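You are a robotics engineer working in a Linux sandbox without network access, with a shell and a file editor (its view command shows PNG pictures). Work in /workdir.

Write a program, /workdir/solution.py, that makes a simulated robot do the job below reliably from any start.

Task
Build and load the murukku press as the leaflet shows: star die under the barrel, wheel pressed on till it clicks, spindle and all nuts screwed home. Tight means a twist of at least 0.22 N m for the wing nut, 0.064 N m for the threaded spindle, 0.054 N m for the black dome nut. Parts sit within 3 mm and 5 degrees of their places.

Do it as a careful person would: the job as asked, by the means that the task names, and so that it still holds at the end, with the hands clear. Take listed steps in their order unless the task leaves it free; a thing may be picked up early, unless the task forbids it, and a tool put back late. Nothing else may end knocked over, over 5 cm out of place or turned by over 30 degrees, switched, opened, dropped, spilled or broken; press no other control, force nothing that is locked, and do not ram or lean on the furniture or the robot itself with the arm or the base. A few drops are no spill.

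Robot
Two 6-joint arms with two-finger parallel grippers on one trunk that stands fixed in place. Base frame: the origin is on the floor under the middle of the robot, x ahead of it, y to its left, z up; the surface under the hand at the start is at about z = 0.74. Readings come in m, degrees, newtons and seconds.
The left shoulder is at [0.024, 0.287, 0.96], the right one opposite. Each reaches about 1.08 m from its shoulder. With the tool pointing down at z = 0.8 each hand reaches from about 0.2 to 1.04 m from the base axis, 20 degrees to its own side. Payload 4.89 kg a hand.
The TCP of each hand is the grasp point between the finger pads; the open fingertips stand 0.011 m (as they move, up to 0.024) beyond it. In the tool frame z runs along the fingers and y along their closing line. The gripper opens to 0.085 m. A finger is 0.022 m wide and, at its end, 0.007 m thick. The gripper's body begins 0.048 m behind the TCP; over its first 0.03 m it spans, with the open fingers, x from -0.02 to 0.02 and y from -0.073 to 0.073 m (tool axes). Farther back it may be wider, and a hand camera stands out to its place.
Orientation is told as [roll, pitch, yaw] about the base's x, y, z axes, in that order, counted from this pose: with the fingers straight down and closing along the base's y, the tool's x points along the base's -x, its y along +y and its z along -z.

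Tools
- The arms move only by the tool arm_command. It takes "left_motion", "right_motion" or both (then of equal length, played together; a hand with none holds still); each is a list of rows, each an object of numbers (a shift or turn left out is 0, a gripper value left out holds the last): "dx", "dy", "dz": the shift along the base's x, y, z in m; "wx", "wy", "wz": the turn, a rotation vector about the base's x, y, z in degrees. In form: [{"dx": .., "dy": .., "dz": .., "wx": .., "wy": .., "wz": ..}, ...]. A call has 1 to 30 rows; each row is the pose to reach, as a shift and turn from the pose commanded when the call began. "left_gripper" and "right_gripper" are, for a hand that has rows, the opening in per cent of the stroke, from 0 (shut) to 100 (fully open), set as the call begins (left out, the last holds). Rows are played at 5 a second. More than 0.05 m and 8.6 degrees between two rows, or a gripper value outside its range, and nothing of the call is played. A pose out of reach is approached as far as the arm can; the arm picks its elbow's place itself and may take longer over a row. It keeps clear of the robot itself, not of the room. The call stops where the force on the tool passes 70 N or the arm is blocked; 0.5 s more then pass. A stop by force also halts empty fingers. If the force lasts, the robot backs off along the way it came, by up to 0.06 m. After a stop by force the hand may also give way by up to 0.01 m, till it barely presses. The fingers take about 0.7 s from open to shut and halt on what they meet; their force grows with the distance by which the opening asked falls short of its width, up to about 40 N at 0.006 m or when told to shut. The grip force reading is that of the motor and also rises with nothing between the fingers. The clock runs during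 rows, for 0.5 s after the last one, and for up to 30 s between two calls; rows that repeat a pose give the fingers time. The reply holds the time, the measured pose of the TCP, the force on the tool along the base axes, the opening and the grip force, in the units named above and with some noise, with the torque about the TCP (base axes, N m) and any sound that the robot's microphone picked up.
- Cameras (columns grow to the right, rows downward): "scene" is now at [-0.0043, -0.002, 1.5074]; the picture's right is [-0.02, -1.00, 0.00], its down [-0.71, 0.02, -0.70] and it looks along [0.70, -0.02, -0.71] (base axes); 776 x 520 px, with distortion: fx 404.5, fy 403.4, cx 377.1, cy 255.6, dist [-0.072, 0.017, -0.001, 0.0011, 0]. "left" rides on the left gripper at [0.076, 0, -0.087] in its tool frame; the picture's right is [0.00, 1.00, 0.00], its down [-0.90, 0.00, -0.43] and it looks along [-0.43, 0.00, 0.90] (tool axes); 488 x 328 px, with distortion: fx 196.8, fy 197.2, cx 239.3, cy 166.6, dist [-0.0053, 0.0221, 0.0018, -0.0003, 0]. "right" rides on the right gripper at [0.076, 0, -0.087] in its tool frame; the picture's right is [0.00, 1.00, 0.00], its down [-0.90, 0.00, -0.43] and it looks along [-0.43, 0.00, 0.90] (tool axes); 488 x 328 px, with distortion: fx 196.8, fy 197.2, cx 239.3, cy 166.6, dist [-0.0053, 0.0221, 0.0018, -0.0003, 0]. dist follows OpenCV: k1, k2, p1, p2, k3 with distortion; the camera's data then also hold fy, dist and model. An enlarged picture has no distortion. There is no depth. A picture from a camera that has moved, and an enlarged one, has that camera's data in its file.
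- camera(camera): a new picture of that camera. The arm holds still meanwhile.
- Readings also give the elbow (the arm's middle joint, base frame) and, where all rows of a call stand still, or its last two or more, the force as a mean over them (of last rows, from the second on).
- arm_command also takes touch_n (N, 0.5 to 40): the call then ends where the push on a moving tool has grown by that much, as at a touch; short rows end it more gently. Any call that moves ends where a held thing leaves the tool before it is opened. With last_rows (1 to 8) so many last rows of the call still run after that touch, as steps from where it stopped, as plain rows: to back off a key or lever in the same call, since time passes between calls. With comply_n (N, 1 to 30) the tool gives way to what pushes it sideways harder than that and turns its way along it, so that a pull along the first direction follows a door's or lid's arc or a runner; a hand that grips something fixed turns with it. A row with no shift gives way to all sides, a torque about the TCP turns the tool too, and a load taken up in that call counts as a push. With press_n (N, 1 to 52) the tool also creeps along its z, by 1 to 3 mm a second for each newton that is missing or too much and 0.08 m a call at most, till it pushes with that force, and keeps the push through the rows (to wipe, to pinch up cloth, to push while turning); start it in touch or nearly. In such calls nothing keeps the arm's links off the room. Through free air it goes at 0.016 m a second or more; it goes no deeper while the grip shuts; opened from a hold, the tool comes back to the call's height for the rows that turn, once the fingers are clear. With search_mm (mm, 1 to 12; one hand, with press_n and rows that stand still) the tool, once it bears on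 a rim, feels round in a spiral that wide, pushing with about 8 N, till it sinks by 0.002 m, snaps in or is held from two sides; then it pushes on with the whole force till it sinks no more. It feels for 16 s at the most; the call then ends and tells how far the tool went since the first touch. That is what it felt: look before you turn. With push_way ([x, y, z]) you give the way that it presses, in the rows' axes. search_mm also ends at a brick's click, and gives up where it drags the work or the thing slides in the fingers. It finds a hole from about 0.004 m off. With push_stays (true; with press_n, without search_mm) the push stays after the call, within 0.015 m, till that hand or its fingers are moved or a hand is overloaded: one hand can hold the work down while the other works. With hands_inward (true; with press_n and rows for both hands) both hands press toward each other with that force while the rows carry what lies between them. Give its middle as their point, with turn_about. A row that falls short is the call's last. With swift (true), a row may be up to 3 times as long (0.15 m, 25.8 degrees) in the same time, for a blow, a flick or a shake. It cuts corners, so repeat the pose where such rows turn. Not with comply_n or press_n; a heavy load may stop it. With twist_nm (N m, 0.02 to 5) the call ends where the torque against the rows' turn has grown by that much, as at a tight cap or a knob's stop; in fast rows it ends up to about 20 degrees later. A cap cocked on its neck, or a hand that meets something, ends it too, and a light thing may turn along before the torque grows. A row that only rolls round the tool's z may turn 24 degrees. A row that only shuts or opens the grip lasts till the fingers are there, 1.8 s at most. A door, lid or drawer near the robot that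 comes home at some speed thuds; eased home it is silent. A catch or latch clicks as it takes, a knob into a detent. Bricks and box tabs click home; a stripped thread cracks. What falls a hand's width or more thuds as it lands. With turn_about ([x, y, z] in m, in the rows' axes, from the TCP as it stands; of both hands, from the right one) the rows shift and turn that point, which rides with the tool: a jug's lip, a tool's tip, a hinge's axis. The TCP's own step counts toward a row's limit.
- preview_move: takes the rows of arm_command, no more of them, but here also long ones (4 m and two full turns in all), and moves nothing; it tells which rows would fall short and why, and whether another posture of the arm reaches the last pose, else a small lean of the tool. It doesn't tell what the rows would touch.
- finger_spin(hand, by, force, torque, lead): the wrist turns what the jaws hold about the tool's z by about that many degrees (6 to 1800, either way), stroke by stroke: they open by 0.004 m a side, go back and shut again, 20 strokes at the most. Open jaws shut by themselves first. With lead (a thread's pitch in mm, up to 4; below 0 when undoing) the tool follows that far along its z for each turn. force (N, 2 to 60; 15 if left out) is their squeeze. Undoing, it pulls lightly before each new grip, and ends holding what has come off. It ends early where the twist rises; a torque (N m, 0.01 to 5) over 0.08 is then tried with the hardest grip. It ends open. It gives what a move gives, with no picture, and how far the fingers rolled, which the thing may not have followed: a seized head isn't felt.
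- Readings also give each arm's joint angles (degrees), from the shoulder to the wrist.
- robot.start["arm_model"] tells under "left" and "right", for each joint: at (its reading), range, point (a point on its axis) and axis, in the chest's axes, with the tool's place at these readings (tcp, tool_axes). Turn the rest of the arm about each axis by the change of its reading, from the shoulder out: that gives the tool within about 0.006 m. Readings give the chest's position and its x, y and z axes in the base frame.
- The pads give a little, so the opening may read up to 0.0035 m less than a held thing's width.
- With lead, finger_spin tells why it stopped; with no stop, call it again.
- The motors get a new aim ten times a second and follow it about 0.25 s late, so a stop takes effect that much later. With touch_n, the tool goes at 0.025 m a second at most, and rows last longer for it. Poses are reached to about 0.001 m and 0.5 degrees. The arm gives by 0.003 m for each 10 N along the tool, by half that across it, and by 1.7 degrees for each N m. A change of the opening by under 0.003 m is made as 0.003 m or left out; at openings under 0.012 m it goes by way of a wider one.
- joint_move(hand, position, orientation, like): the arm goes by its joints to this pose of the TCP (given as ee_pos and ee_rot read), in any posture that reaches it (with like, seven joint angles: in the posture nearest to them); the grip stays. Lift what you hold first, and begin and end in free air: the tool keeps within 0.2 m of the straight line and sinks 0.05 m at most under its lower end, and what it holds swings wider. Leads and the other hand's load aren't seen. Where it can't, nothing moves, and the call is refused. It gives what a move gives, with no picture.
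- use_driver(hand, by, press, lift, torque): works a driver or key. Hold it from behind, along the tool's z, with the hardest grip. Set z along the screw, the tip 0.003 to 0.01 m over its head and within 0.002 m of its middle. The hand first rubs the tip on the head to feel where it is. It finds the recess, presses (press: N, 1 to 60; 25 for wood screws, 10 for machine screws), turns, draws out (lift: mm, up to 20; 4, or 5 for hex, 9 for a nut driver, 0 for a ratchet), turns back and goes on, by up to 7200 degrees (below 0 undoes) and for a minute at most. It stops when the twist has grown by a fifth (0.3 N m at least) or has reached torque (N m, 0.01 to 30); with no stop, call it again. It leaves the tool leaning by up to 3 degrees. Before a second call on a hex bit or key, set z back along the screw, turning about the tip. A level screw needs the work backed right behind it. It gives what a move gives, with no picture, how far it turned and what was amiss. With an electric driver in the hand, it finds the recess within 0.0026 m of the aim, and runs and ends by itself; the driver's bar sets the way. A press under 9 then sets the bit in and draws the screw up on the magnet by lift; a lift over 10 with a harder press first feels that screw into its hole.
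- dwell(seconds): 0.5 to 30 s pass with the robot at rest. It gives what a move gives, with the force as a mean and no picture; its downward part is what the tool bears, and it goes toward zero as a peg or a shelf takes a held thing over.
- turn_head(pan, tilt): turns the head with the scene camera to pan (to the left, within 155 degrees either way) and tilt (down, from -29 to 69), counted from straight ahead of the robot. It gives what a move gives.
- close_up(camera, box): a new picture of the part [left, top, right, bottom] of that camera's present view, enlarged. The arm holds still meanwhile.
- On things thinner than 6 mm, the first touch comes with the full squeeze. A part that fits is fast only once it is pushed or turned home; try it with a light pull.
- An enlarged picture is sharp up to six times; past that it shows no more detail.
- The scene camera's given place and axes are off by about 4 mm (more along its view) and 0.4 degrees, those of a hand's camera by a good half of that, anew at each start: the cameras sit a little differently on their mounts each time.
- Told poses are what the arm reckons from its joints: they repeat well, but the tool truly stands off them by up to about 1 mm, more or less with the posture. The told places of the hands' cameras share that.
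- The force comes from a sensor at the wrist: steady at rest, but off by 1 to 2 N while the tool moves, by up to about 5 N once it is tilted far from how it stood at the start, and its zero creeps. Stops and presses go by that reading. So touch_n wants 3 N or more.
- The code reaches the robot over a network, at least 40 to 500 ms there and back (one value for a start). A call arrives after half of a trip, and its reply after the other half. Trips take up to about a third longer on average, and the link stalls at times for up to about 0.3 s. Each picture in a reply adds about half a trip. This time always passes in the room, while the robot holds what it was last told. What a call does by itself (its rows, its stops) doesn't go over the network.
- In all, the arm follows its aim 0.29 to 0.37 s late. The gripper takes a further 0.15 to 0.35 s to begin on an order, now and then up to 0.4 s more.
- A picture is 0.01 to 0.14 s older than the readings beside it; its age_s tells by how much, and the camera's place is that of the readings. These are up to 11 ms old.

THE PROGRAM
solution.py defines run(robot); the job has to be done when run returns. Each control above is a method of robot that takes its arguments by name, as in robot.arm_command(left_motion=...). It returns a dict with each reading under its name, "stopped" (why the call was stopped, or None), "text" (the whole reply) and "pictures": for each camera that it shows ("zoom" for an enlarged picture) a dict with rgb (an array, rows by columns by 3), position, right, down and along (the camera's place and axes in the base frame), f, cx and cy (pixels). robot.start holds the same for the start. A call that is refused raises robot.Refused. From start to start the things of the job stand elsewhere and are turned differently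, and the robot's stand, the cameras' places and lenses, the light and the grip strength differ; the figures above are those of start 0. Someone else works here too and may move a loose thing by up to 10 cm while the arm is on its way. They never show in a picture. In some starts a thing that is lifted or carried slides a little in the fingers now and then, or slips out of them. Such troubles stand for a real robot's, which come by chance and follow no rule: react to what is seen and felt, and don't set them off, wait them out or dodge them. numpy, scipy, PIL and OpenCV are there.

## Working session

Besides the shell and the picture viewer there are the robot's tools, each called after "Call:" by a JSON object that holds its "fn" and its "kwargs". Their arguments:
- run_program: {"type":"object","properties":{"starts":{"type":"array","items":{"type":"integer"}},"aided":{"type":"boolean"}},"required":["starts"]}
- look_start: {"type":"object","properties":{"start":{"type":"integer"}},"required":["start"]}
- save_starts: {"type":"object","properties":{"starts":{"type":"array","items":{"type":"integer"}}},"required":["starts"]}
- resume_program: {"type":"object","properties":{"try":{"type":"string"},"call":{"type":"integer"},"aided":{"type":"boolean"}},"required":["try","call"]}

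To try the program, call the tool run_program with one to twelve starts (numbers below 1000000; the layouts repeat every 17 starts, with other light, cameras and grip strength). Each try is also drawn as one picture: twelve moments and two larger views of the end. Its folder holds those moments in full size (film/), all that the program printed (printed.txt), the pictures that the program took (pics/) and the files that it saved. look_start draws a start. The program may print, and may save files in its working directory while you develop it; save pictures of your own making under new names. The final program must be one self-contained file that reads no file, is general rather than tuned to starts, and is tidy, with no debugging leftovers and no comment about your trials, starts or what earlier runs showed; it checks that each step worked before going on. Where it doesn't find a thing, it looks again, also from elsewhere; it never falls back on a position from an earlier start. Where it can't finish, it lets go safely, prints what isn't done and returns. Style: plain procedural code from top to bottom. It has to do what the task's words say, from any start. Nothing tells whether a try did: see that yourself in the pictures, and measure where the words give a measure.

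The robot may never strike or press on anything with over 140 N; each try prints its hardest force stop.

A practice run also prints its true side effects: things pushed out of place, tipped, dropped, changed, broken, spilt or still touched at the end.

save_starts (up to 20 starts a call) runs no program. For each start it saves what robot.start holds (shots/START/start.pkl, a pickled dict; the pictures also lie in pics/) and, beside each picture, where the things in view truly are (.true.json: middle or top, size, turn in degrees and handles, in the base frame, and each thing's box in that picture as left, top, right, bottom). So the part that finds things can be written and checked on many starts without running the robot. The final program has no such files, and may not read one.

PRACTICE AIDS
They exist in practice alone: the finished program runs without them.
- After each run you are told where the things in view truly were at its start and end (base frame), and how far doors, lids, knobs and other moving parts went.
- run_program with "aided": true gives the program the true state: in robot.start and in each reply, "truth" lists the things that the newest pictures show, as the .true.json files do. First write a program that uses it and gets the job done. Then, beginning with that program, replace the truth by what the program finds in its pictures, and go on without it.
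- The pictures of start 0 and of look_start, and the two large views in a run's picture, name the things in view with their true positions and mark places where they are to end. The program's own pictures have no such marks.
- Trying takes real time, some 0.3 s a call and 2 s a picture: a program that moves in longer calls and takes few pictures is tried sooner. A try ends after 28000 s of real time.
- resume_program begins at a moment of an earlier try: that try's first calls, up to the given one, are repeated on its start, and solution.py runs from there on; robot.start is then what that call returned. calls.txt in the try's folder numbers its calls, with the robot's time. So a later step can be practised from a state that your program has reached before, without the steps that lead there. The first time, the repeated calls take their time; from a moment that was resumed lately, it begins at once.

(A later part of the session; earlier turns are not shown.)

```bash
cd /workdir && cat src/j_job.py; cat dev/build.py dev/m1.py; ls dev
```

```text
# ---------------------------------------------------------------- the job

STEPS = ("catch pan", "steel die", "steel die", "star die", "barrel", "dough", "piston", "sleeve", "sleeve", "bridge",
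         "washer", "washer", "wing nut", "wing nut", "spindle", "wheel", "dome nut")


def new_cell(robot):
    cell = SimpleNamespace(robot=robot, now=robot.start, lens={hand: np.eye(4) for hand in HANDS}, base=None,
                           things=[], mistaken=[], held=None, heard="")
    cell.aim = {hand: tool_of(cell, hand) for hand in HANDS}
    return cell


def on_base(cell, x, y, z):
    return cell.base @ shift(x * MM, y * MM, z * MM)


def over(cell, name, z):
    """The place at height z over the middle of a part that is fitted."""
    host = [thing for thing in cell.things if thing.name == name and thing.fitted][-1]
    return moved_to(cell.base, (*middle_of(host)[:2], cell.base[2, 3] + z * MM))


def within_reach(pose, height):
    """The pose, leaned toward the robot by no more than a hand needs to reach this height (mm) on its axis."""
    leaned = (pose @ turn(Y, -lean) for lean in np.arange(0, 2.6, 0.5))
    return next((pose for pose in leaned if any(
        joints_for(hand, pose @ shift(z=height * MM) @ DOWN) is not None for hand in HANDS)), pose)


def place_for(cell, thing):
    """The part's seat in the press."""
    side = SIDES[sum(other.fitted and other.name == thing.name for other in cell.things) % 2]
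    low = [(-25, 0, 12), (0, 0, 9)]
    if thing.name == "catch pan":
        return seat(on_base(cell, -8, 0, PLATE_TOP), [0], slack=3, way_in=[(-90, 0, 17), (0, 0, 16), (0, 0, 6)])
    if thing.name == "steel die":
        return seat(on_base(cell, 0, SIDE_RING_Y if thing.slotted else -SIDE_RING_Y, PLATE_TOP),
                    (0, 180) if thing.slotted else ALL_ROUND, entry=3, drop=1)
    if thing.name == "star die":
        return seat(on_base(cell, 0, 0, DECK_TOP), entry=4, drop=1)
    if thing.name == "barrel":
        return seat(over(cell, "star die", 55), entry=9, slack=2.5)
    if thing.name == "dough":
        return seat(over(cell, "barrel", 55), entry=62, drop=46)
    if thing.name == "piston":
        return seat(over(cell, "barrel", 91), entry=26, drop=3)
    if thing.name == "sleeve":
        return seat(on_base(cell, 0, side * STUD_Y, DECK_TOP), entry=108, drop=2, slack=2.5)
    if thing.name == "bridge":
        return seat(on_base(cell, 0, 0, 136), (0, 180), entry=24, slack=2.5)
    if thing.name == "washer":
        return seat(on_base(cell, 0, side * STUD_Y, 148), entry=12, drop=4.5)
    if thing.name == "wing nut":
        return seat(within_reach(on_base(cell, 0, side * STUD_Y, 157.5), 44), entry=3, slack=2, tilts=[0], grips=1, way_in=low,
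                    back_off=SHORT_BACK_OFF, thread=thread(1.25, 0.33, 48, winged=True))
    if thing.name == "spindle":
        return seat(on_base(cell, 0, 0, 139), entry=19, slack=3.5, way_in=[(-25, 0, 31), (0, 0, 26)],
                    back_off=SHORT_BACK_OFF, thread=thread(2, 0.085, 36))
    if thing.name == "wheel":
        return seat(over(cell, "spindle", 200.3), entry=24, slack=2.5, way_in=[(-25, 0, 34), (0, 0, 30)],
                    back_off=SHORT_BACK_OFF)
    return seat(over(cell, "spindle", 224), slack=2.5, grips=1, way_in=low, back_off=SHORT_BACK_OFF, thread=thread(1, 0.08, 32))


def free_spots(cell, thing):
    """A few clear places on the front of the board, away from the pan's way in."""
    radius, tree = KINDS[thing.name].radius, obstacles(cell, [thing])
    spots = MM * np.array([(x, y, 0) for x in range(-200, -90, 15) for y in range(-390, 391, 15)])
    if not any(other.fitted for other in cell.things):
        spots = spots[np.abs(spots[:, 1]) > radius + 80 * MM]
    spots = apply(cell.base, spots)
    spots = spots[on_board(cell, spots, radius + 10 * MM)]
    room = tree.query(spots + 10 * MM * Z)[0] - radius
    merit = np.minimum(room, 60 * MM) - 0.05 * np.linalg.norm(spots - thing.pose[:3, 3], axis=1)
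    chosen = []
    for i in np.argsort(-merit):
        if room[i] > 15 * MM and all(np.linalg.norm(spots[i] - other) > 0.1 for other in chosen):
            chosen.append(spots[i])
    return chosen[:4]


def upright_seats(cell, thing):
    if thing.name == "spindle":
        return []
    return [seat(moved_to(cell.base, spot), range(0, 360, 30), slack=3, tilts=ANY_TILT) for spot in free_spots(cell, thing)]


def lying_seats(cell, thing):
    """Places at which the part lies on its side, with its top toward the robot."""
    part = KINDS[thing.name]
    return [seat(resting(cell, part, spot, turn(Z, yaw - 90) @ turn(X, part.lying)), range(0, 360, 180 if part.spin else 15),
                 slack=3, tilts=ANY_TILT) for spot in free_spots(cell, thing) for yaw in (0, 40, -40) if part.lying]


def leads_on(cell, thing, place, seats):
    """Whether the part, set down at this place, could be taken on to one of the seats."""
    twin = SimpleNamespace(**vars(thing) | {"pose": place.pose, "lift": LIFT})
    return plan_move(cell, twin, seats, [thing]) is not None


def plan_set_down(cell, thing, seats):
    """A move to a place from which the part can be taken to the seats, at once or after standing it up there."""
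    for rough, places in itertools.product((False, True), (upright_seats(cell, thing), lying_seats(cell, thing))):
        while places:
            plan = plan_move(cell, thing, places, rough=rough)
            if plan and (leads_on(cell, thing, plan.place, seats) or plan.goal[2, 2] < 0.9
                         and leads_on(cell, thing, plan.place, upright_seats(cell, thing))):
                return plan
            places = [place for place in places if place is not plan.place] if plan else []
    return None


def plan_away(cell, thing, without=()):
    """Any move to a clear place."""
    plans = (plan_move(cell, thing, places, without, rough) for rough, places in itertools.product(
        (False, True), (upright_seats(cell, thing), lying_seats(cell, thing))))
    return next((plan for plan in plans if plan), None)


def plan_clearing(cell, thing, seats):
    """A move that takes a loose part out of this one's way."""
    ends = np.array([middle_of(thing), seats[0].pose[:3, 3] + seats[0].way_in[0]])
    near = sorted((other for other in cell.things if not other.fitted and other is not thing),
                  key=lambda other: np.linalg.norm((ends - middle_of(other))[:, :2], axis=1).min())[:3]
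    for count, other in enumerate(near, 1):
        if plan_move(cell, thing, seats, near[:count]) or thing.pose[2, 2] < 0.9 and plan_away(cell, thing, near[:count]):
            if not inspect(cell, other):
                cell.things = [known for known in cell.things if known is not other]
                raise Trouble(f"the {other.name} isn't where it was")
            return plan_away(cell, other)
    return None


def take_up(cell, name):
    """Takes up a part in a grasp that suits its seat. If need be it is first stood up or brought nearer,
    or another is moved out of its way. The spindle's tip is known well enough only when it lies level."""
    for _ in range(6):
        thing = find(cell, name)
        seats = [place_for(cell, thing)]
        plan = plan_move(cell, thing, seats) if thing.level or thing.placed or name != "spindle" else None
        if plan:
            L('plan',plan.hand,f'{plan.cost:.2f}',rel(thing.pose@plan.grasp),'->',rel(plan.goal@plan.grasp))
            pick(cell, plan)
            return plan
        plan = plan_set_down(cell, thing, seats) or plan_clearing(cell, thing, seats)
        if not plan:
            cell.things = [other for other in cell.things if other is not thing] + [thing]
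            break
        L('setdown plan',plan.thing.name,plan.hand,f'{plan.cost:.2f}',rel(plan.thing.pose@plan.grasp),'->',rel(plan.goal@plan.grasp),'part',rel(plan.goal))
        pick(cell, plan)
        set_down(cell)
    raise Trouble(f"there is no way to take the {name}")


def push_pan_home(cell, hand, pan):
    """The shut fingers push the pan by its tab till it meets the back stop."""
    before, behind = (moved_to(tool_of(cell, hand), on_base(cell, x, 0, 50)[:3, 3]) for x in (-87, -64))
    slide(cell, hand, shift(z=25 * MM) @ before, width=0)
    slide(cell, hand, before)
    for _ in range(2):
        if np.linalg.norm(tool_of(cell, hand)[:3, 3] - behind[:3, 3]) > 6 * MM:
            slide(cell, hand, behind, step=3 * MM, touch_n=4)
    slide(cell, hand, before, shift(z=40 * MM) @ before)
    pan.pose = on_base(cell, 0, 0, PLATE_TOP)


def fit(cell, name):
    """One step of the leaflet."""
    plan = take_up(cell, name)
    if plan.place.thread:
        screw_in(cell)
    else:
        try:
            put(cell)
        except Trouble:
            if holds_something(cell) or not plan.way_out or name in ("catch pan", "wheel"):
                raise
            # It has slipped out over its seat and may have dropped into it.
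            note_place(plan)
            let_go(cell)
    if name == "catch pan":
        push_pan_home(cell, plan.hand, plan.thing)
    if name == "wheel":
        press_on(cell, plan)
    if not seated(cell, plan.thing):
        raise Trouble(f"the {name} isn't seen to sit right")
    plan.thing.fitted = True


def put_aside(cell):
    """Takes the held part out of the press and sets it down on a clear place."""
    plan = cell.held
    if plan.way_out:
        tool = tool_of(cell, plan.hand)
        slide(cell, plan.hand, moved_to(tool, (*tool[:2, 3], plan.way_out[0][2, 3])), step=6 * MM)
        slide(cell, plan.hand, *[moved_to(tool, pose[:3, 3]) for pose in plan.way_out])
    tree = obstacles(cell, [plan.thing])
    for places in (upright_seats(cell, plan.thing), lying_seats(cell, plan.thing)):
        choices = [(leaving(cell, tree, plan.hand, place, goal @ plan.grasp, plan.width), place, goal)
                   for place, goal in open_goals(cell, plan.thing, places)]
        cost, place, goal = min(choices, key=lambda choice: choice[0], default=(np.inf, None, None))
        if cost < np.inf and holds_something(cell):
            plan.place, plan.goal, plan.way_out = place, goal, []
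            return set_down(cell)


def recover(cell):
    """After trouble: leaves what the hand holds in a safe place and draws back."""
    for _ in range(2):
        try:
            if cell.held and cell.held.aloft and holds_something(cell):
                put_aside(cell)
            break
        except Trouble as trouble:
            L('put_aside failed', trouble)
            continue
    if cell.held:
        let_go(cell)


def persist(cell, step, *details, tries=5):
    """Does a step, and again after trouble."""
    for tries_left in reversed(range(tries)):
        try:
            return step(cell, *details)
        except Trouble as trouble:
            L('TROUBLE', trouble)
            recover(cell)
            if not tries_left or isinstance(trouble, Jam):
                raise


def park(cell):
    for hand in HANDS:
        travel(cell, hand, PARKED[hand])


def run(robot):
    cell, done = new_cell(robot), 0
    try:
        persist(cell, get_ready, tries=2)
        for name in STEPS:
            persist(cell, fit, name)
            done += 1
        print("The press is built and loaded.")
    except Trouble as trouble:
        print(f"Stopped because {trouble}. Not fitted: {', '.join(STEPS[done:])}.")
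    try:
        if cell.base is not None:
            park(cell)
    except Trouble as trouble:
        print(f"The hands aren't parked, because {trouble}.")
"build.py [main.py [state.pkl]] [keep]: with no arguments the final program"
import sys,glob,base64,zlib,re
a=[x for x in sys.argv[1:] if x!='keep']
s=''.join(open(f).read() for f in sorted(glob.glob('/workdir/src/*.py'))).rstrip()+'\n'
if a:
    st=base64.b64encode(zlib.compress(open(a[1],'rb').read())).decode() if len(a)>1 else ''
    first=int(re.search(r'state_(\d+)',a[1]).group(1)) if st else 0
    s+=f'\nKEEP={"keep" in sys.argv}\nSTATE="{st}"\nFIRST={first}\n'+open('/workdir/dev/hooks.py').read()+open(a[0]).read()
else: s=re.sub(r'(?m)^ *L\(.*\n','',s)
compile(s,'s','exec'); open('/workdir/solution.py','w').write(s); print(len(s.split('\n')),'lines')
def dev_main(cell):
    if not STATE:
        persist(cell, get_ready, tries=2); save('ready')
        for t in cell.things: L('seen',t.name,rel(t.pose))
    done=sum(t.fitted for t in cell.things)
    try:
        for name in STEPS[done:]:
            L('=====',name)
            persist(cell, fit, name); save(name.replace(' ',''))
        print('DONE')
    except Trouble as t:
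        print('STOP',name,t)
    park(cell)
LL.pkl
base.py
build.py
c2.py
cal.py
cal2.py
coll.py
ev.py
fake.py
fm.py
hooks.py
lg
lib.py
m1.py
mkset.py
mont.py
pairs.py
parts0.py
plan.py
set
sub.py
x1.py
```

```bash
cd /workdir && cat dev/hooks.py dev/lib.py dev/ev.py dev/plan.py dev/sub.py dev/fm.py dev/lg; cat dev/fake.py | head -50; ls runs | tail -20; du -sh runs; df -h . | tail -1
```

```text
# ======== DEV HOOKS
import pickle,time,base64,os,zlib,json
np.set_printoptions(precision=2,suppress=True,linewidth=170)
_D=SimpleNamespace(cell=None,n=0,log=open('log.txt','w'),rec=[],k=0,truth={},moves=open('moves.txt','w'))
def L(*a):
    print(f"[{_D.n}|{_D.cell.now['time']:.0f}s]" if _D.cell else '',*a,file=_D.log,flush=True)
def rel(T):
    R=inverse(_D.cell.base)@T if getattr(_D.cell,'base',None) is not None else T
    return f"{(R[:3,3]*1000).round(1)} tilt {angle(R[:3,2],Z):.1f} dir {heading(R[:3,2]):.0f} yaw {heading(R[:3,0]):.0f}"
class _Robot:
    def __init__(s,r): s.r=r; s.start=r.start; s.Refused=r.Refused
    def __getattr__(s,k):
        def f(**a):
            r=getattr(s.r,k)(**a); _D.n+=1
            if r.get('truth'): _D.truth[_D.n]=r['truth']
            if k=='arm_command': print(_D.n,json.dumps([a,{x:r[x] for x in r if x.endswith(('ee_pos','ee_rot','stopped','text'))}]),file=_D.moves,flush=True)
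            if k not in('close_up','camera','preview_move'):
                h='left' if 'left_motion' in a or a.get('hand')=='left' else 'right'
                o={x:y for x,y in a.items() if 'motion' not in x}
                if r['stopped'] or set(o)-{h+'_gripper'} or len(a.get(h+'_motion',[]))==1 or 'sound' in r['text'].lower() or 'heard' in r['text'].lower():
                    b=_D.cell.base[:3,3] if getattr(_D.cell,'base',None) is not None else 0
                    extra=[l for l in r['text'].split('\n') if not l.startswith(('time','left','right','chest','head'))]
                    L('   >',k[:3],h[0],len(a.get(h+'_motion',[])),{x.replace(h+'_',''):np.round(y,3).tolist() for x,y in o.items()},((np.array(r[h+'_ee_pos'])-b)*1000).round(1),np.array(r[h+'_ee_rot']),'F',np.array(r[h+'_force']),'T',np.array(r[h+'_torque']),'w',round(r[h+'_width']*1000,1),r[h+'_grasp_force'],' '.join(extra).replace('the force on the tool changed by as much as was asked','TOUCH').split('; the commanded pose')[0][:400] if 'search_mm' not in a and 'press_n' not in a else ' '.join(extra)[:500])
            return r
        return f
_locate=locate
def locate(views,shape,guesses,offsets,*a,**k):
    t0=time.time(); res=_locate(views,shape,guesses,offsets,*a,**k)
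    who=sys._getframe(1).f_code.co_name
    if who not in('candidates','spot_parts'):
        name=([n for n,p in KINDS.items() if p.shape is shape]+['-'])[0].replace('steel ','')
        L(' locate',who,name,rel(res[0]),f'share {res[2]:.2f} moved {np.linalg.norm(res[0][:3,3]-guesses[0][:3,3])*1000:.1f}mm {angle(res[0][:3,2],guesses[0][:3,2]):.1f}deg {time.time()-t0:.1f}s')
        ims=[]
        for v in views[:3]:
            im=v['rgb'].copy(); _,px,_=outline_in(v,shape,res[0],6)
            for u,w in px: cv2.circle(im,(int(round(u*8)),int(round(w*8))),6,(0,255,0),-1,cv2.LINE_AA,3)
            ims.append(cv2.resize(im,(488,327)))
        _D.k+=1; cv2.imwrite(f'fit_{_D.n:04d}_{_D.k:03d}_{who}_{name.replace(" ","")}.jpg',np.hstack(ims)[:,:,::-1])
        if KEEP: _D.rec.append((who,name,[{x:v[x] for x in('rgb','eye','f','centre')}|{'blocks':v['blocks']} for v in views],guesses[0],res[0],res[2],_D.n))
    return res
import sys,traceback
def save(tag):
    c=_D.cell; pickle.dump({k:v for k,v in vars(c).items() if k not in('robot','now','fixed')},open(f'state_{_D.n:04d}_{tag}.pkl','wb'))
def dev_cell(robot):
    c=new_cell(_Robot(robot)); _D.cell=c
    if STATE:
        vars(c).update(pickle.loads(zlib.decompress(base64.b64decode(STATE)))); note_fixtures(c); _D.n=FIRST
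        for t in c.things: vars(t).update({'placed':False,'lift':LIFT}|vars(t))
        if c.held: vars(c.held).update({'aloft':True,'way_out':[],'bite':1}|vars(c.held))
    return c
def run(robot):
    c=dev_cell(robot)
    try: dev_main(c)
    except Exception: L(traceback.format_exc()); print(traceback.format_exc()[-150:])
    finally:
        if KEEP: pickle.dump(_D.rec,open('rec.pkl','wb'))
        if _D.truth: pickle.dump(_D.truth,open('truth.pkl','wb'))
import sys,glob,pickle,json,time
sys.path.insert(0,'/workdir/dev')
from mont import mont
for _f in sorted(glob.glob('/workdir/src/*.py')): exec(compile(open(_f).read(),_f,'exec'))
np.set_printoptions(precision=4,suppress=True,linewidth=170)
def draw(view,shape,pose,img=None,col=(0,255,0),spacing=5,k=1):
    if img is None:
        img=view['rgb'].copy()
        if k!=1: img=cv2.resize(img,None,fx=k,fy=k,interpolation=cv2.INTER_CUBIC)
    _,px,_=outline_in(view,shape,pose,spacing)
    for u,v in (px+0.5)*k-0.5: cv2.circle(img,(int(round(u*8)),int(round(v*8))),6,col,-1,cv2.LINE_AA,3)
    return img
def rect(view,T,x0,x1,y0,y1,res=0.1,grid=5):
    xs=np.arange(x0,x1,res); ys=np.arange(y1,y0,-res)
    P=np.stack(np.broadcast_arrays(xs[None,:],ys[:,None],0*xs[None,:]),-1)*MM
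    im=sample(view['rgb'],project(view,apply(T,P))).copy()
    ov=im.copy()
    for x in range(int(np.ceil(x0/grid))*grid,int(x1),grid):
        u=int((x-x0)/res); cv2.line(ov,(u,0),(u,im.shape[0]),(0,255,255),1); cv2.putText(im,str(x),(u+1,im.shape[0]-3),0,0.35,(255,255,0),1); cv2.putText(ov,str(x),(u+1,im.shape[0]-3),0,0.35,(255,255,0),1)
    for y in range(int(np.ceil(y0/grid))*grid,int(y1),grid):
        v=int((y1-y)/res); cv2.line(ov,(0,v),(im.shape[1],v),(0,255,255),1); cv2.putText(im,str(y),(1,v-2),0,0.35,(255,255,0),1); cv2.putText(ov,str(y),(1,v-2),0,0.35,(255,255,0),1)
    return cv2.addWeighted(im,0.7,ov,0.3,0)
from scipy.spatial import cKDTree
def measure(fn,p0,items,free=None,reaches=(5,4,3,2,2,2),spread=[2,2,2,2,2,5],damp=1.0):
    "items: list of [views,pose]; joint fit of dims and poses"
    p=dict(p0); free=free or list(p)
    for reach in reaches:
        S=fn(**p); V=[fn(**dict(p,**{k:p[k]+0.02})) for k in free]; n=len(free)
        A=np.eye(n)*damp; b=np.zeros(n); keep=[]
        for it in items:
            Ap=np.diag(np.r_[np.zeros(n),1/np.array(spread,float)**2]); bp=np.zeros(n+6)
            for v in it[0]:
                pts,px,nr=outline_in(v,S,it[1],4)
                if len(pts)<8: continue
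                miss,clear=nearest_edges(v,px,nr,reach); J=[]
                for s in V:
                    q,qx,_=outline_in(v,s,it[1],4); dd,i=cKDTree(q).query(pts); j=np.sum((qx[i]-px)*nr,1)/0.02
                    j[dd>0.06*MM]=0; J.append(j)
                for e in np.eye(6): J.append(np.sum((project(v,apply(it[1]@nudge(0.01*e),pts))-px)*nr,1)/0.01)
                J=np.array(J).T; w=clear/(1+(miss/(0.5*reach))**2)**2/reach**2
                Ap+=J.T@(J*w[:,None]); bp+=J.T@(w*miss)
            D=np.linalg.inv(Ap[n:,n:]); A+=Ap[:n,:n]-Ap[:n,n:]@D@Ap[n:,:n]; b+=bp[:n]-Ap[:n,n:]@D@bp[n:]; keep.append((D,Ap,bp))
        x=np.linalg.solve(A,b)
        for k,dx in zip(free,x): p[k]+=dx
        for it,(D,Ap,bp) in zip(items,keep): it[1]=it[1]@nudge(D@(bp[n:]-Ap[n:,:n]@x))
    print({k:round(float(v),2) for k,v in p.items()}); return p
DATA={0:'006_start0',**{s:f'007_start{s}' for s in (1,2,3,4,5,7,8,10)}}
def data(s): return pickle.load(open(f'/workdir/runs/{DATA[s]}/data.pkl','rb'))
def L(*a): print(*a)
def load(path):
    c=SimpleNamespace(**pickle.load(open(glob.glob('/workdir/runs/'+path)[0],'rb'))); note_fixtures(c); return c
def rel(c,T):
    R=inverse(c.base)@T
    return f"{(R[:3,3]*1000).round(1)} tilt {angle(R[:3,2],Z):.1f} dir {heading(R[:3,2]):.0f} yaw {heading(R[:3,0]):.0f}"
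TN={'catch pan':'catch pan','brass star die':'star die','spare steel die':'steel die','brass barrel':'barrel','dough log':'dough','piston':'piston','green bridge bar':'bridge','pillar sleeve':'sleeve','thick washer':'washer','wing nut':'wing nut','threaded spindle':'spindle','red hand wheel':'wheel','black dome nut':'dome nut'}
def truths(run):
    out=[]
    for n,T in pickle.load(open(f'/workdir/runs/{run}/truth.pkl','rb')).items():
        for t in (T['things'] if isinstance(T,dict) else T):
            if t['name'] in TN and not any(np.linalg.norm(np.array(t['centre'])-o[1])<0.004 for o in out): out.append((TN[t['name']],np.array(t['centre']),t))
    return out
def rec(run): return pickle.load(open(f'/workdir/runs/{run}/rec.pkl','rb'))
def reviews(vs): return [make_view({'rgb':v['rgb'],'f':v['f'],'cx':v['centre'][0],'cy':v['centre'][1],'position':v['eye'][:3,3],'right':v['eye'][:3,0],'down':v['eye'][:3,1],'along':v['eye'][:3,2]},blocks=v['blocks']) for v in vs]
NEW=(6,9,11,12,13,14,15,16)
def dset(s):
    d=pickle.load(open(f'/workdir/dev/set/{s}.pkl','rb')); c=SimpleNamespace(base=d['base'],leaflet=d['leaflet'],things=[],mistaken=[],held=None); note_fixtures(c); return c,d
"ev.py survey|close [starts]"
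exec(open('/workdir/dev/lib.py').read())
from multiprocessing import Pool
cv2.setNumThreads(1)
_loc=locate; last={}
def locate(*a,**k):
    r=_loc(*a,**k); last.setdefault('r',[]).append(r); return r
def one(s):
    global views_of
    c,d=dset(s); out=[]; ims=[]; t0=time.time()
    if sys.argv[1]=='survey':
        spot_parts(c,reviews(d['survey']))
        for t in c.things:
            m=middle_of(t); b=min(d['truth'],key=lambda o:np.linalg.norm(o[1]['centre']-m)); e=(m-b[1]['centre'])*1000
            if t.name=='dome nut': out.append('dome '+rel(c,t.pose)[:32])
            elif b[0]!=t.name or np.linalg.norm(e)>5: out.append(f'{t.name}~{b[0]} {e.round(0)}')
        out+=[f'MISSING {n}' for n in KINDS if missing(c,n)]
        pickle.dump(c.things,open(f'/workdir/dev/set/{s}_things.pkl','wb'))
    else:
        c.things=pickle.load(open(f'/workdir/dev/set/{s}_things.pkl','rb'))
        for n,t,V in d['parts']:
            if n not in KINDS or (len(sys.argv)>3 and n not in sys.argv[3:]): continue
            th=[x for x in c.things if x.name==n and np.linalg.norm(middle_of(x)-t['centre'])<0.02]
            if not th: th=[SimpleNamespace(name=n,pose=shift(*(t['centre']-KINDS[n].middle)),fitted=False)]; c.things+=th
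            th=th[0]; vs=prepared([v|{'blocks':v['blocks']+scenery(c,th)} for v in reviews(V)],KINDS[n],middle_of(th))
            views_of=lambda *a: vs; last['r']=[]; ok=inspect(c,th); r=last['r'][0]; pose=th.pose if ok else r[0]
            e=(apply(pose,KINDS[n].middle)-t['centre'])*1000; tilt=angle(pose[:3,2],Z)
            if not ok or np.linalg.norm(e[:2])>1.7 or abs(e[2])>3.3 or abs(tilt-t['tilt'])>3 or r[2]<KINDS[n].clear+0.05 or (n=='catch pan' and abs(wrap(heading(pose[:3,0])-t['yaw']-90))>5):
                out.append(f'{n}{"" if ok else " BAD"} {e.round(1)} tilt {tilt:.0f}/{t["tilt"]} sh {r[2]:.2f} n{len(last["r"])}')
                ims+=[(draw(v,KINDS[n].shape,pose,spacing=7),f'{s} {n}') for v in vs]
        pickle.dump(c.things,open(f'/workdir/dev/set/{s}_seen.pkl','wb'))
    return s,out,ims,time.time()-t0
S=[int(x) for x in sys.argv[2].split(',')] if len(sys.argv)>2 and sys.argv[2]!='all' else range(1,17)
allims=[]
with Pool(2) as P:
    for s,out,ims,dt in P.imap(one,S): print(s,f'{dt:.0f}s','; '.join(out),flush=True); allims+=ims
if allims: mont([i for i,n in allims[:36]],[n for i,n in allims[:36]],cols=6,size=(280,188))
"offline planning check: plan.py [starts]"
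exec(open('/workdir/dev/lib.py').read())
from multiprocessing import Pool
from unittest import mock
cv2.setNumThreads(1)
def rel(T): return ''
def L(*a): pass
def one(s):
    global find,pick,put,set_down,inspect,follow,tool_of
    c,d=dset(s); c.things=pickle.load(open(f'/workdir/dev/set/{s}_seen.pkl','rb')); out=[]; t0=time.time()
    for t in c.things:
        vars(t).update(placed=False,lift=LIFT); p=settled(c,KINDS[t.name],t.pose); t.level=p is not None; t.pose=t.pose if p is None else p
        if t.name=='dome nut' and s==9: t.pose=moved_to(c.base,apply(c.base,[0.117,-0.273,-0.012]))
    c.aim=dict(PARKED); c.now={'left_width':STROKE,'right_width':STROKE}
    tool_of=lambda cell,hand: cell.aim[hand]
    def follow(cell,hand,poses,width=None,**k):
        cell.aim[hand]=poses[-1]
        if width is not None: cell.now[hand+'_width']=width
    def find(cell,name): return next(t for t in cell.things if t.name==name and not t.fitted)
    inspect=lambda *a: True
    def pick(cell,plan):
        tool=plan.thing.pose@plan.grasp; travel(cell,plan.hand,tool@shift(z=-BACK_OFF),plan.opening)
        cell.held=plan; cell.aim[plan.hand]=shift(z=plan.thing.lift)@tool; cell.now[plan.hand+'_width']=plan.width
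    def set_down(cell): put(cell)
    def put(cell,final=False):
        plan=cell.held; th=plan.place.thread
        if th: plan.goal=plan.goal@turn(Z,free_turn(plan,1))
        travel(cell,plan.hand,shift(*plan.place.way_in[0])@plan.goal@plan.grasp)
        tilt=lambda T: f'{angle(T[:3,2],-Z):.0f}'
        txt=f"{'' if final else '>'}{plan.thing.name[:5]}:{plan.hand[0]}{plan.cost:.1f}/{tilt(plan.thing.pose@plan.grasp)}-{tilt(plan.goal@plan.grasp)}"
        note_place(plan); plan.thing.level=True
        if th:
            txt+=f' sp{free_turn(plan,-1)}'; plan.thing.lift=0
            if not th.winged:
                p=plan_move(cell,plan.thing,[seat(plan.goal,[0],way_in=[(0,0,0)],thread=th,back_off=SHORT_BACK_OFF)])
                if p: p.goal=p.goal@turn(Z,free_turn(p,1))
                txt+=f' anew {p.hand[0]}{angle(p.grasp[:3,2],-Z):.0f} sp{free_turn(p,-1)}' if p else ' NOANEW'
            plan.thing.pose=shift(z=-th.length)@plan.goal
        if not final or plan.cost>1.6 or th and (not th.winged or free_turn(plan,-1)<300) or plan.thing.name=='wheel': out.append(txt)
        cell.held=None; cell.aim[plan.hand]=plan.goal@plan.grasp@shift(z=-plan.place.back_off)
    for name in STEPS:
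        for k in range(2):
            try:
                t1=time.time(); plan=take_up(c,name); put(c,True); plan.thing.fitted=True
                if name=='catch pan': plan.thing.pose=on_base(c,0,0,PLATE_TOP)
                if time.time()-t1>25: out.append(f'({time.time()-t1:.0f}s)')
                break
            except Trouble as e:
                out.append(f'\n   !!{name}: {e} ({time.time()-t1:.0f}s)'); c.held=None; c.aim=dict(PARKED)
        else:
            t=find(c,name); out.append(str((inverse(c.base)@t.pose)[:3,3]*1000)+f' tilt {angle(t.pose[:3,2],Z):.0f} dir {heading(t.pose[:3,2]):.0f}\n'); t.pose=place_for(c,t).pose; t.fitted=True
    return s,out,time.time()-t0
S=[int(x) for x in sys.argv[1].split(',')] if len(sys.argv)>1 else range(1,17)
with Pool(2) as P:
    for s,out,dt in P.imap_unordered(one,S): print(s,f'{dt:.0f}s',' | '.join(out),flush=True)
def sub(f,*pairs):
    p='/workdir/src/'+f; s=open(p).read()
    for a,b in zip(pairs[::2],pairs[1::2]):
        assert s.count(a)==1,(f,a,s.count(a)); s=s.replace(a,b)
    open(p,'w').write(s)
def swap(f,start,end,new):
    "replace from the text start up to (not including) the text end; end None = end of file"
    p='/workdir/src/'+f; s=open(p).read(); i=s.index(start); j=len(s) if end is None else s.index(end,i+1)
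    open(p,'w').write(s[:i]+new+s[j:])
"fm.py run pattern... : montage of fit pictures"
import sys,glob,cv2,numpy as np
sys.path.insert(0,'/workdir/dev'); from mont import mont
r=glob.glob(f'/workdir/runs/{sys.argv[1]}*')[0]; ims=[];names=[]
for p in sys.argv[2:]:
    for f in sorted(glob.glob(f'{r}/fit_*{p}*')+glob.glob(f'{r}/film/{p}*')+glob.glob(f'{r}/pics/{p}*png')):
        im=cv2.imread(f)[:,:,::-1]
        if 'fit_' in f:
            for k in range(im.shape[1]//488): ims.append(im[:,k*488:k*488+488]); names.append(f.split('/')[-1][4:-4])
        else: ims.append(im); names.append(f.split('/')[-1])
mont(ims,names,cols=min(len(ims),3 if len(ims)<10 else 4),size=(488,327) if len(ims)<10 else (400,268)); print(len(ims))
#!/bin/bash
# lg run [from-pattern]
f=$(ls -d /workdir/runs/$1*|head -1)/log.txt
grep -v '^    [a-z~^]\|^  *[~^]*$' $f | sed -n "/${2:-.}/,\$p" | sed 's/  */ /g' | cut -c1-${W:-230}
"offline planning checks from truth-like poses"
exec(open('/workdir/dev/lib.py').read())
d=data(0); v=make_view(d['leaflet'])
for s,h in itertools.product(DATA,HANDS):
    d=data(s); tool=d[h+'_fa']['tool']; views=[make_view(d[h+k]) for k in('_fa','_fb')]; t0=time.time()
    guesses = [tool @ shift(z=z * MM) for z in (-6, -4, -2, 0, 2, 4, 6)]
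    seen, _, share = locate(views, PAD_EDGES, guesses, grid(7, 6, 1, 0.5), 0.4 * MM, 5, (2, 2, 3, 0.2, 0.2, 0.2),CAMERA)
    Lz=inverse(views[0]["eye"]) @ tool @ inverse(seen) @ views[0]["eye"]; L0=pickle.load(open('/workdir/dev/LL.pkl','rb'))[s,h]
    print(s,h,round(share,2),Lz[:3,3]*1000,turn_between(np.eye(4),Lz),L0[:3,3]*1000,turn_between(np.eye(4),L0),round(time.time()-t0,1))
018_start5
018_start7
019_start3
020_start3
021_start3
022_start3
023_start3
024_start11
024_start12
024_start13
024_start14
024_start15
024_start16
024_start6
024_start9
025_start3
026_start3
027_start0
027_start5
027_start7
1.2G	runs
/dev/vda        252G  3.0G   79G   4% /
```

```bash
cd /workdir && W=170 dev/lg 027_start7 | grep -v "stroke\|twist" | cut -c1-170 | head -120
```

```text
[2|0s] locate calibrate - [ 616.9 197. 1082.3] tilt 179.6 dir -78 yaw -180 share 0.94 moved 3.4mm 0.3deg 0.1s
[5|4s] locate calibrate - [ 521.2 -207.5 1092.5] tilt 179.9 dir -102 yaw -180 share 0.91 moved 5.5mm 0.1deg 0.1s
[8|7s] locate find_base - [547.6 -43.8 752.1] tilt 0.0 dir 161 yaw -0 share 0.30 moved 39.4mm 0.0deg 1.1s
[8|7s] locate find_base - [852.3 -3.9 751.9] tilt 0.0 dir -109 yaw -0 share 0.76 moved 12.6mm 0.0deg 1.2s
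[10|7s] locate find_base - [200.5 213.3 -4.3] tilt 34.5 dir -15 yaw -17 share 0.56 moved 463.3mm 8.6deg 0.7s
[23|26s] locate get_ready - [1.1 3.5 2.7] tilt 0.0 dir 124 yaw -0 share 0.59 moved 4.6mm 0.0deg 0.5s
[40|58s] locate get_ready - [ 2.3 -0.3 -2. ] tilt 0.1 dir 43 yaw 0 share 0.50 moved 3.0mm 0.1deg 0.6s
[40|58s] seen sleeve [ 60.1 -210.1 -0.1] tilt 0.2 dir 167 yaw 0
[40|58s] seen sleeve [ 60.1 -265.1 -0. ] tilt 0.1 dir 158 yaw 0
[40|58s] seen bridge [-39.1 294.9 9.7] tilt 0.2 dir 164 yaw -0
[40|58s] seen washer [ -20.1 -210.2 9.9] tilt 0.0 dir 118 yaw 0
[40|58s] seen washer [ -19.9 -265.4 9.9] tilt 0.0 dir -1 yaw 0
[40|58s] seen catch pan [-155.5 431. -1.9] tilt 1.1 dir 35 yaw -58
[40|58s] seen spindle [ 81.7 -431.8 16.1] tilt 101.3 dir 31 yaw 121
[40|58s] seen wheel [-173.9 -439.2 -4.4] tilt 13.8 dir -92 yaw 93
[40|58s] seen steel die [-176.8 239.6 -1.7] tilt 2.9 dir 167 yaw -0
[40|58s] seen steel die [ 29.7 -435.5 -2.8] tilt 20.1 dir -87 yaw 0
[40|58s] seen star die [-153.5 22.3 -2.3] tilt 2.4 dir 107 yaw -0
[40|58s] seen barrel [ 64.4 401.6 1.9] tilt 0.7 dir -148 yaw -0
[40|58s] seen piston [ 61. 294.3 -0.2] tilt 0.7 dir -148 yaw -0
[40|58s] seen dough [-12.9 428.2 3.8] tilt 3.0 dir -170 yaw -0
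[40|58s] seen wing nut [-121.2 -56.3 8.3] tilt 90.9 dir 92 yaw -178
[40|58s] seen wing nut [-209.5 -220.4 7.9] tilt 89.8 dir -115 yaw -25
[40|58s] seen dome nut [-163. -213.9 -2.7] tilt 0.5 dir 68 yaw -0
[40|58s] ===== catch pan
[44|91s] locate inspect catch pan [-158.5 428. -0.3] tilt 10.8 dir 89 yaw -144 share 0.77 moved 9.0mm 11.0deg 2.2s
[44|91s] locate read_tab catch pan [-158.5 428. -0.3] tilt 10.9 dir 89 yaw -144 share 0.77 moved 0.0mm 0.0deg 0.1s
[44|91s] locate read_tab catch pan [-158.7 430.6 -1.8] tilt 11.1 dir 84 yaw -53 share 0.54 moved 3.1mm 1.0deg 0.1s
[44|91s] locate read_tab catch pan [-158.4 428.2 -0. ] tilt 10.7 dir 91 yaw 36 share 0.68 moved 0.3mm 0.4deg 0.1s
[44|91s] locate read_tab catch pan [-158.8 430.6 -1.8] tilt 11.0 dir 84 yaw 127 share 0.56 moved 3.0mm 1.0deg 0.1s
[44|91s] plan left 0.24 [-114.8 466.9 33.6] tilt 169.1 dir -91 yaw -53 -> [-62. -0. 48.6] tilt 180.0 dir 80 yaw 90
[46|99s] locate pick catch pan [-158. 427.9 -0.3] tilt 10.8 dir 89 yaw -144 share 0.69 moved 0.5mm 0.0deg 0.1s
[47|99s] > arm l 12 {'touch_n': 5} [-114.1 466.5 32.5] [ 6.5 8.8 127. ] F [-0.4 0.3 1.3] T [-0.01 -0.08 -0.03] w 22.0 0.1 
[48|102s] > arm l 1 {'gripper': 0.0} [-114.1 466.5 32.4] [ 6.4 8.8 126.9] F [-0.5 0.3 1.2] T [-0.01 -0.09 -0.04] w 8.1 44.4 
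[53|117s] slid 1.2 0.73 0.72
[53|117s] base off [-0.38 0.28 -0.27]
[55|122s] > arm l 5 {'touch_n': 4} [-62.2 1.3 46.5] [ 0.2 0. -89.8] F [0. 0.2 2.2] T [ 0.09 -0.16 0. ] w 8.1 43.1 
[56|124s] > arm l 1 {'gripper': 18.149} [-62.4 1. 45.4] [ 0.2 0. -89.8] F [-0.6 0.5 1.3] T [-0.06 -0.11 0.01] w 14.9 0.1 
[60|130s] > arm l 9 {'touch_n': 4} [-69.8 0.3 50.1] [ 0.2 0. -89.8] F [-0.9 0.9 0.5] T [-0.06 -0.04 0. ] w 0.0 35.1 stopped in row 8 (left hand): TOUCH
[65|144s] locate seated catch pan [1.9 0.5 6.6] tilt 1.2 dir -165 yaw 1 share 0.69 moved 2.3mm 1.2deg 0.1s
[65|144s] seated? catch pan share 0.69 colour 0.64 [ 1.86 0.52 -1.28] 1.2
[65|144s] ===== steel die
[69|148s] locate inspect die [-177.5 240.3 0.3] tilt 0.2 dir -180 yaw -0 share 0.69 moved 0.8mm 0.2deg 0.2s
[69|148s] locate inspect die [-177.5 240.3 0.2] tilt 0.1 dir -82 yaw -0 share 0.68 moved 0.4mm 0.0deg 0.1s
[69|148s] plan left 0.67 [-177.4 240.2 25.8] tilt 179.9 dir 98 yaw 120 -> [ 0. 115.5 33.3] tilt 180.0 dir 80 yaw 135
[71|156s] locate pick die [-177.2 240.3 0.4] tilt 0.1 dir -81 yaw -15 share 0.71 moved 0.3mm 0.0deg 0.1s
[72|156s] > arm l 12 {'touch_n': 5} [-177.5 240.2 25.2] [ 0. 0.1 -60.1] F [-0.5 0. 0.9] T [ 0. -0.08 0.03] w 70.1 0.2 
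[73|159s] > arm l 1 {'gripper': 0.0} [-177. 240.3 25.2] [ -0.1 0.1 -60.1] F [-0.7 0.3 1. ] T [-0.03 -0.04 -0.01] w 55.2 43.6 
[77|166s] slid 0.0 0.65 0.65
[77|166s] base off [ 0.32 0.53 -0.22]
[79|168s] > arm l 5 {'touch_n': 4} [ 0.6 116.5 34.1] [ -0.1 -0.2 -45.2] F [-0.2 -0.1 -0.3] T [ 0.03 -0.03 0. ] w 55.2 43.5 
[80|170s] > arm l 1 {'gripper': 73.515} [ 0.6 116.5 34.2] [ -0.1 -0.2 -44.7] F [-0.3 0.1 0.4] T [ 0. -0.07 0. ] w 62.3 0.1 
[85|179s] locate seated die [ 0.8 116.4 7.8] tilt 0.0 dir -99 yaw -0 share 0.72 moved 1.2mm 0.0deg 0.2s
[85|179s] seated? steel die share 0.72 colour 0.00 [ 0.8 0.91 -0.09] 0.1
[85|179s] ===== steel die
[90|190s] locate inspect die [ 30.2 -434.7 -2.8] tilt 21.1 dir -91 yaw -0 share 0.60 moved 3.4mm 20.9deg 0.3s
[90|190s] plan right 0.60 [ 30.1 -443.9 20.8] tilt 158.9 dir 89 yaw -124 -> [ 0. -115.5 33.3] tilt 180.0 dir 80 yaw -135
[92|195s] locate pick die [ 29.4 -434.5 -2.8] tilt 21.1 dir -91 yaw -2 share 0.53 moved 0.8mm 0.0deg 0.1s
[93|195s] > arm r 12 {'touch_n': 5} [ 28.9 -443.6 21.8] [ 11.5 -17.6 55.6] F [-0.2 -0.2 -0.1] T [-0.01 0. -0.01] w 70.4 0.1 
[94|199s] > arm r 1 {'gripper': 0.0} [ 29.7 -443.8 22.1] [ 11.4 -17.6 55.6] F [-1. -0.4 -0.8] T [-0.04 -0.08 -0.01] w 55.5 43.5 
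[98|208s] slid 0.0 0.76 0.76
[98|208s] base off [-0.49 -0.1 0.11]
[100|210s] > arm r 5 {'touch_n': 4} [ -0.6 -115.9 34.9] [ 0. 0. 45.] F [ 0.1 0.6 -0.4] T [-0.09 0.01 0. ] w 55.5 43.5 
[101|212s] > arm r 1 {'gripper': 73.515} [ -0.6 -115.9 34.9] [ 0. 0. 45.] F [-0.1 0.4 0.8] T [-0.06 0. 0.01] w 62.9 0.1 
[106|221s] locate seated die [ 0.2 -116.2 8.4] tilt 0.3 dir -143 yaw -15 share 0.63 moved 0.9mm 0.3deg 0.1s
[106|221s] seated? steel die share 0.63 colour 0.00 [ 0.18 -0.72 0.47] 0.2
[106|221s] ===== star die
[110|226s] locate inspect die [-153.1 24.2 -1.4] tilt 2.0 dir -86 yaw -0 share 0.53 moved 2.4mm 1.9deg 0.3s
[110|226s] locate inspect die [-153.4 23.4 -0.2] tilt 0.1 dir -82 yaw -0 share 0.61 moved 0.7mm 0.0deg 0.1s
[110|226s] plan right 0.94 [-153.3 23.4 25.3] tilt 179.9 dir 98 yaw -135 -> [ 0. -0. 77.4] tilt 180.0 dir 80 yaw -135
[112|237s] locate pick die [-153.9 23.9 -0. ] tilt 0.1 dir -83 yaw -0 share 0.52 moved 0.7mm 0.0deg 0.1s
[113|237s] > arm r 12 {'touch_n': 5} [-154. 23.9 25.1] [-0.2 0. 45.2] F [-0.2 0.1 -0.1] T [-0.03 -0.02 0.01] w 69.1 0.1 
[114|240s] > arm r 1 {'gripper': 0.0} [-154.1 23.9 25.3] [-0.2 0. 45.2] F [0.4 0.4 0. ] T [-0.06 0.05 0.01] w 55.5 42.8 
[118|248s] slid 0.0 0.80 0.80
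[118|248s] base off [-0.2 0.66 -0.11]
[120|250s] > arm r 5 {'touch_n': 4} [-0.3 1.2 78. ] [-0.1 0.2 45.2] F [-0.5 0.8 -0.7] T [-0.1 -0.08 0.01] w 55.5 42.8 
[121|252s] > arm r 1 {'gripper': 73.515} [-0.3 1.2 78. ] [-0.1 0.2 45.2] F [-0.5 0.9 0.2] T [-0.12 -0.08 0.01] w 62.9 0.2 
[126|262s] locate seated die [-0. 0.3 52.3] tilt 0.5 dir 164 yaw -0 share 0.66 moved 0.4mm 0.5deg 0.1s
[126|262s] seated? star die share 0.66 colour 0.00 [-0. 0.32 0.3 ] 0.5
[126|262s] ===== barrel
[131|274s] locate inspect barrel [ 65.7 401.6 0.1] tilt 0.2 dir -88 yaw -0 share 0.70 moved 1.8mm 0.1deg 3.7s
[131|274s] locate read_chamfers barrel [ 65.9 401.6 -0.1] tilt 0.3 dir -128 yaw -0 share 0.70 moved 0.3mm 0.2deg 0.3s
[131|274s] locate read_chamfers barrel [ 65.6 401.4 61.4] tilt 179.4 dir 26 yaw -0 share 0.58 moved 0.7mm 0.5deg 0.3s
[131|274s] locate inspect barrel [ 65.7 401.5 -0. ] tilt 0.1 dir -82 yaw -0 share 0.70 moved 0.9mm 0.0deg 0.3s
[131|274s] plan left 0.22 [ 65.2 402.2 62.2] tilt 175.1 dir -59 yaw 120 -> [ -0.6 1.2 116.7] tilt 175.0 dir -60 yaw 120
[133|280s] locate pick barrel [ 65.7 401.5 0.4] tilt 0.1 dir -102 yaw -0 share 0.68 moved 0.1mm 0.0deg 0.1s
[134|280s] > arm l 12 {'touch_n': 5} [ 65.1 402.8 60.9] [ 0.1 -5.1 -60.1] F [-0.4 -0.3 0.9] T [ 0.06 -0.07 0.02] w 62.3 0.1 
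[135|284s] > arm l 1 {'gripper': 0.0} [ 65. 402.7 61.1] [ 0.1 -5.1 -60.1] F [ 0.2 -0.1 1.2] T [ 0.1 -0.01 0.02] w 49.3 43.5 
[139|294s] slid 0.0 0.84 0.84
[139|294s] base off [ 0.27 -0.01 -0.19]
[141|296s] > arm l 6 {'touch_n': 4} [ -0.1 1.9 117.6] [ -0.1 -5.4 -60.1] F [-0.5 0.3 -1. ] T [-0.01 -0.08 0.01] w 49.3 43.5 
[142|298s] > arm l 1 {'gripper': 65.558} [ -0.1 1.8 117.8] [ -0.1 -5.4 -60.1] F [-0.2 0.5 1. ] T [-0.05 -0.05 -0.02] w 55.5 0.0 
[147|307s] locate seated barrel [ 0.7 0.4 54. ] tilt 0.3 dir -52 yaw -0 share 0.74 moved 1.3mm 0.3deg 0.1s
[147|307s] seated? barrel share 0.74 colour 0.89 [ 0.8 0.09 -1.05] 0.2
[147|307s] ===== dough
[151|313s] locate inspect dough [-12.3 428.8 0.9] tilt 1.0 dir -123 yaw 0 share 0.78 moved 1.7mm 0.9deg 2.4s
[151|313s] plan left 0.59 [-13.9 428.9 43.2] tilt 174.8 dir -19 yaw 150 -> [-0.4 1.1 97.3] tilt 175.0 dir -30 yaw 150
[153|320s] locate pick dough [-12. 428.9 0.9] tilt 0.9 dir -124 yaw 0 share 0.73 moved 0.3mm 0.1deg 0.1s
[154|320s] > arm l 12 {'touch_n': 5} [-13.5 429.6 42.5] [ 1. -5.2 -29.9] F [-0.6 -0.1 1.8] T [ 0.04 -0.09 0.01] w 52.4 0.0 
[155|323s] > arm l 1 {'gripper': 38.058} [-13.5 429.8 43.2] [ 1. -5.2 -29.9] F [-0.7 -0.3 3.4] T [ 0.04 -0.08 0.01] w 33.5 3.7 
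[158|327s] > arm l 20 {} [-11. 346.7 224.9] [ 1.1 -5.1 -29.9] F [0.4 0.5 0.8] T [-0.04 0.09 -0.03] w 32.5 0.0 heard: thud stopped in row 8 (left hand): the held thing lef
[158|329s] TROUBLE the arm was stopped on its way (stopped in row 8 (left hand): the held thing left the tool; the commanded pose is now the measured one)
[159|329s] > arm l 1 {'gripper': 53.325} [-11. 346.4 225. ] [ 1. -5.1 -29.9] F [-0.1 0.6 0.9] T [-0.06 0.01 -0.02] w 45.3 0.1 
[164|336s] locate inspect dough [-15.8 444.6 21.1] tilt 91.3 dir -88 yaw 2 share 0.10 moved 25.5mm 91.2deg 4.0s
[182|373s] locate inspect dough [-10.5 482.8 8.2] tilt 90.1 dir -89 yaw 1 share 0.79 moved 26.3mm 90.0deg 1.7s
[182|373s] locate inspect dough [ -9.9 446.7 8.1] tilt 89.9 dir 91 yaw 1 share 0.78 moved 0.3mm 0.0deg 0.1s
[182|373s] plan left 2.97 [-10.6 486.9 16.6] tilt 120.1 dir -89 yaw -89 -> [-5. -5.4 95.2] tilt 150.0 dir 45 yaw -135
[184|380s] locate pick dough [ -9.6 447.4 8.3] tilt 89.9 dir 91 yaw 1 share 0.65 moved 0.7mm 0.2deg 0.1s
[185|380s] > arm l 12 {'touch_n': 5} [-10.7 487.7 15.7] [ 0.1 60.1 91. ] F [-1.4 0.9 1.4] T [ 0.13 -0.15 0.15] w 52.4 0.1 
[186|383s] > arm l 1 {'gripper': 38.058} [-10.8 487.7 15.7] [ 0.1 60.1 91. ] F [-1.7 0.9 1.5] T [ 0.09 -0.16 0.18] w 33.2 3.7 
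[190|393s] slid 0.0 0.60 0.60
[190|393s] base off [-0.09 0.22 0.02]
[192|396s] > arm l 6 {'touch_n': 4} [ -5.2 -5.1 150.9] [ -0.1 -30. 45.1] F [0.4 0.2 0.8] T [-0.04 0.11 0.04] w 33.2 2.9 
[193|398s] > arm l 4 {'touch_n': 8} [ -5.1 -5.1 141.4] [ -0.1 -30. 45.1] F [-0.3 0. 1.2] T [-0.05 0.02 -0.01] w 31.6 5.6 
[194|400s] > arm l 1 {'gripper': 53.325} [ -5.1 -5.1 141.4] [ -0.1 -30. 45.1] F [ 0.1 -0.2 1.2] T [-0.01 0.04 0.03] w 45.3 0.1 
[199|408s] locate seated dough [ 1.2 1.7 53.5] tilt 1.6 dir -24 yaw -45 share 0.88 moved 2.0mm 1.6deg 0.3s
[199|408s] seated? dough share 0.88 colour 0.00 [ 0.34 1.3 -1.47] 1.5
[199|408s] ===== piston
[203|414s] locate inspect piston [ 60.7 294.4 0.6] tilt 0.3 dir -172 yaw -0 share 0.72 moved 0.3mm 0.4deg 1.3s
[203|414s] locate inspect piston [ 60.6 294.4 0.5] tilt 0.1 dir -82 yaw -0 share 0.72 moved 0.2mm 0.0deg 0.1s
```

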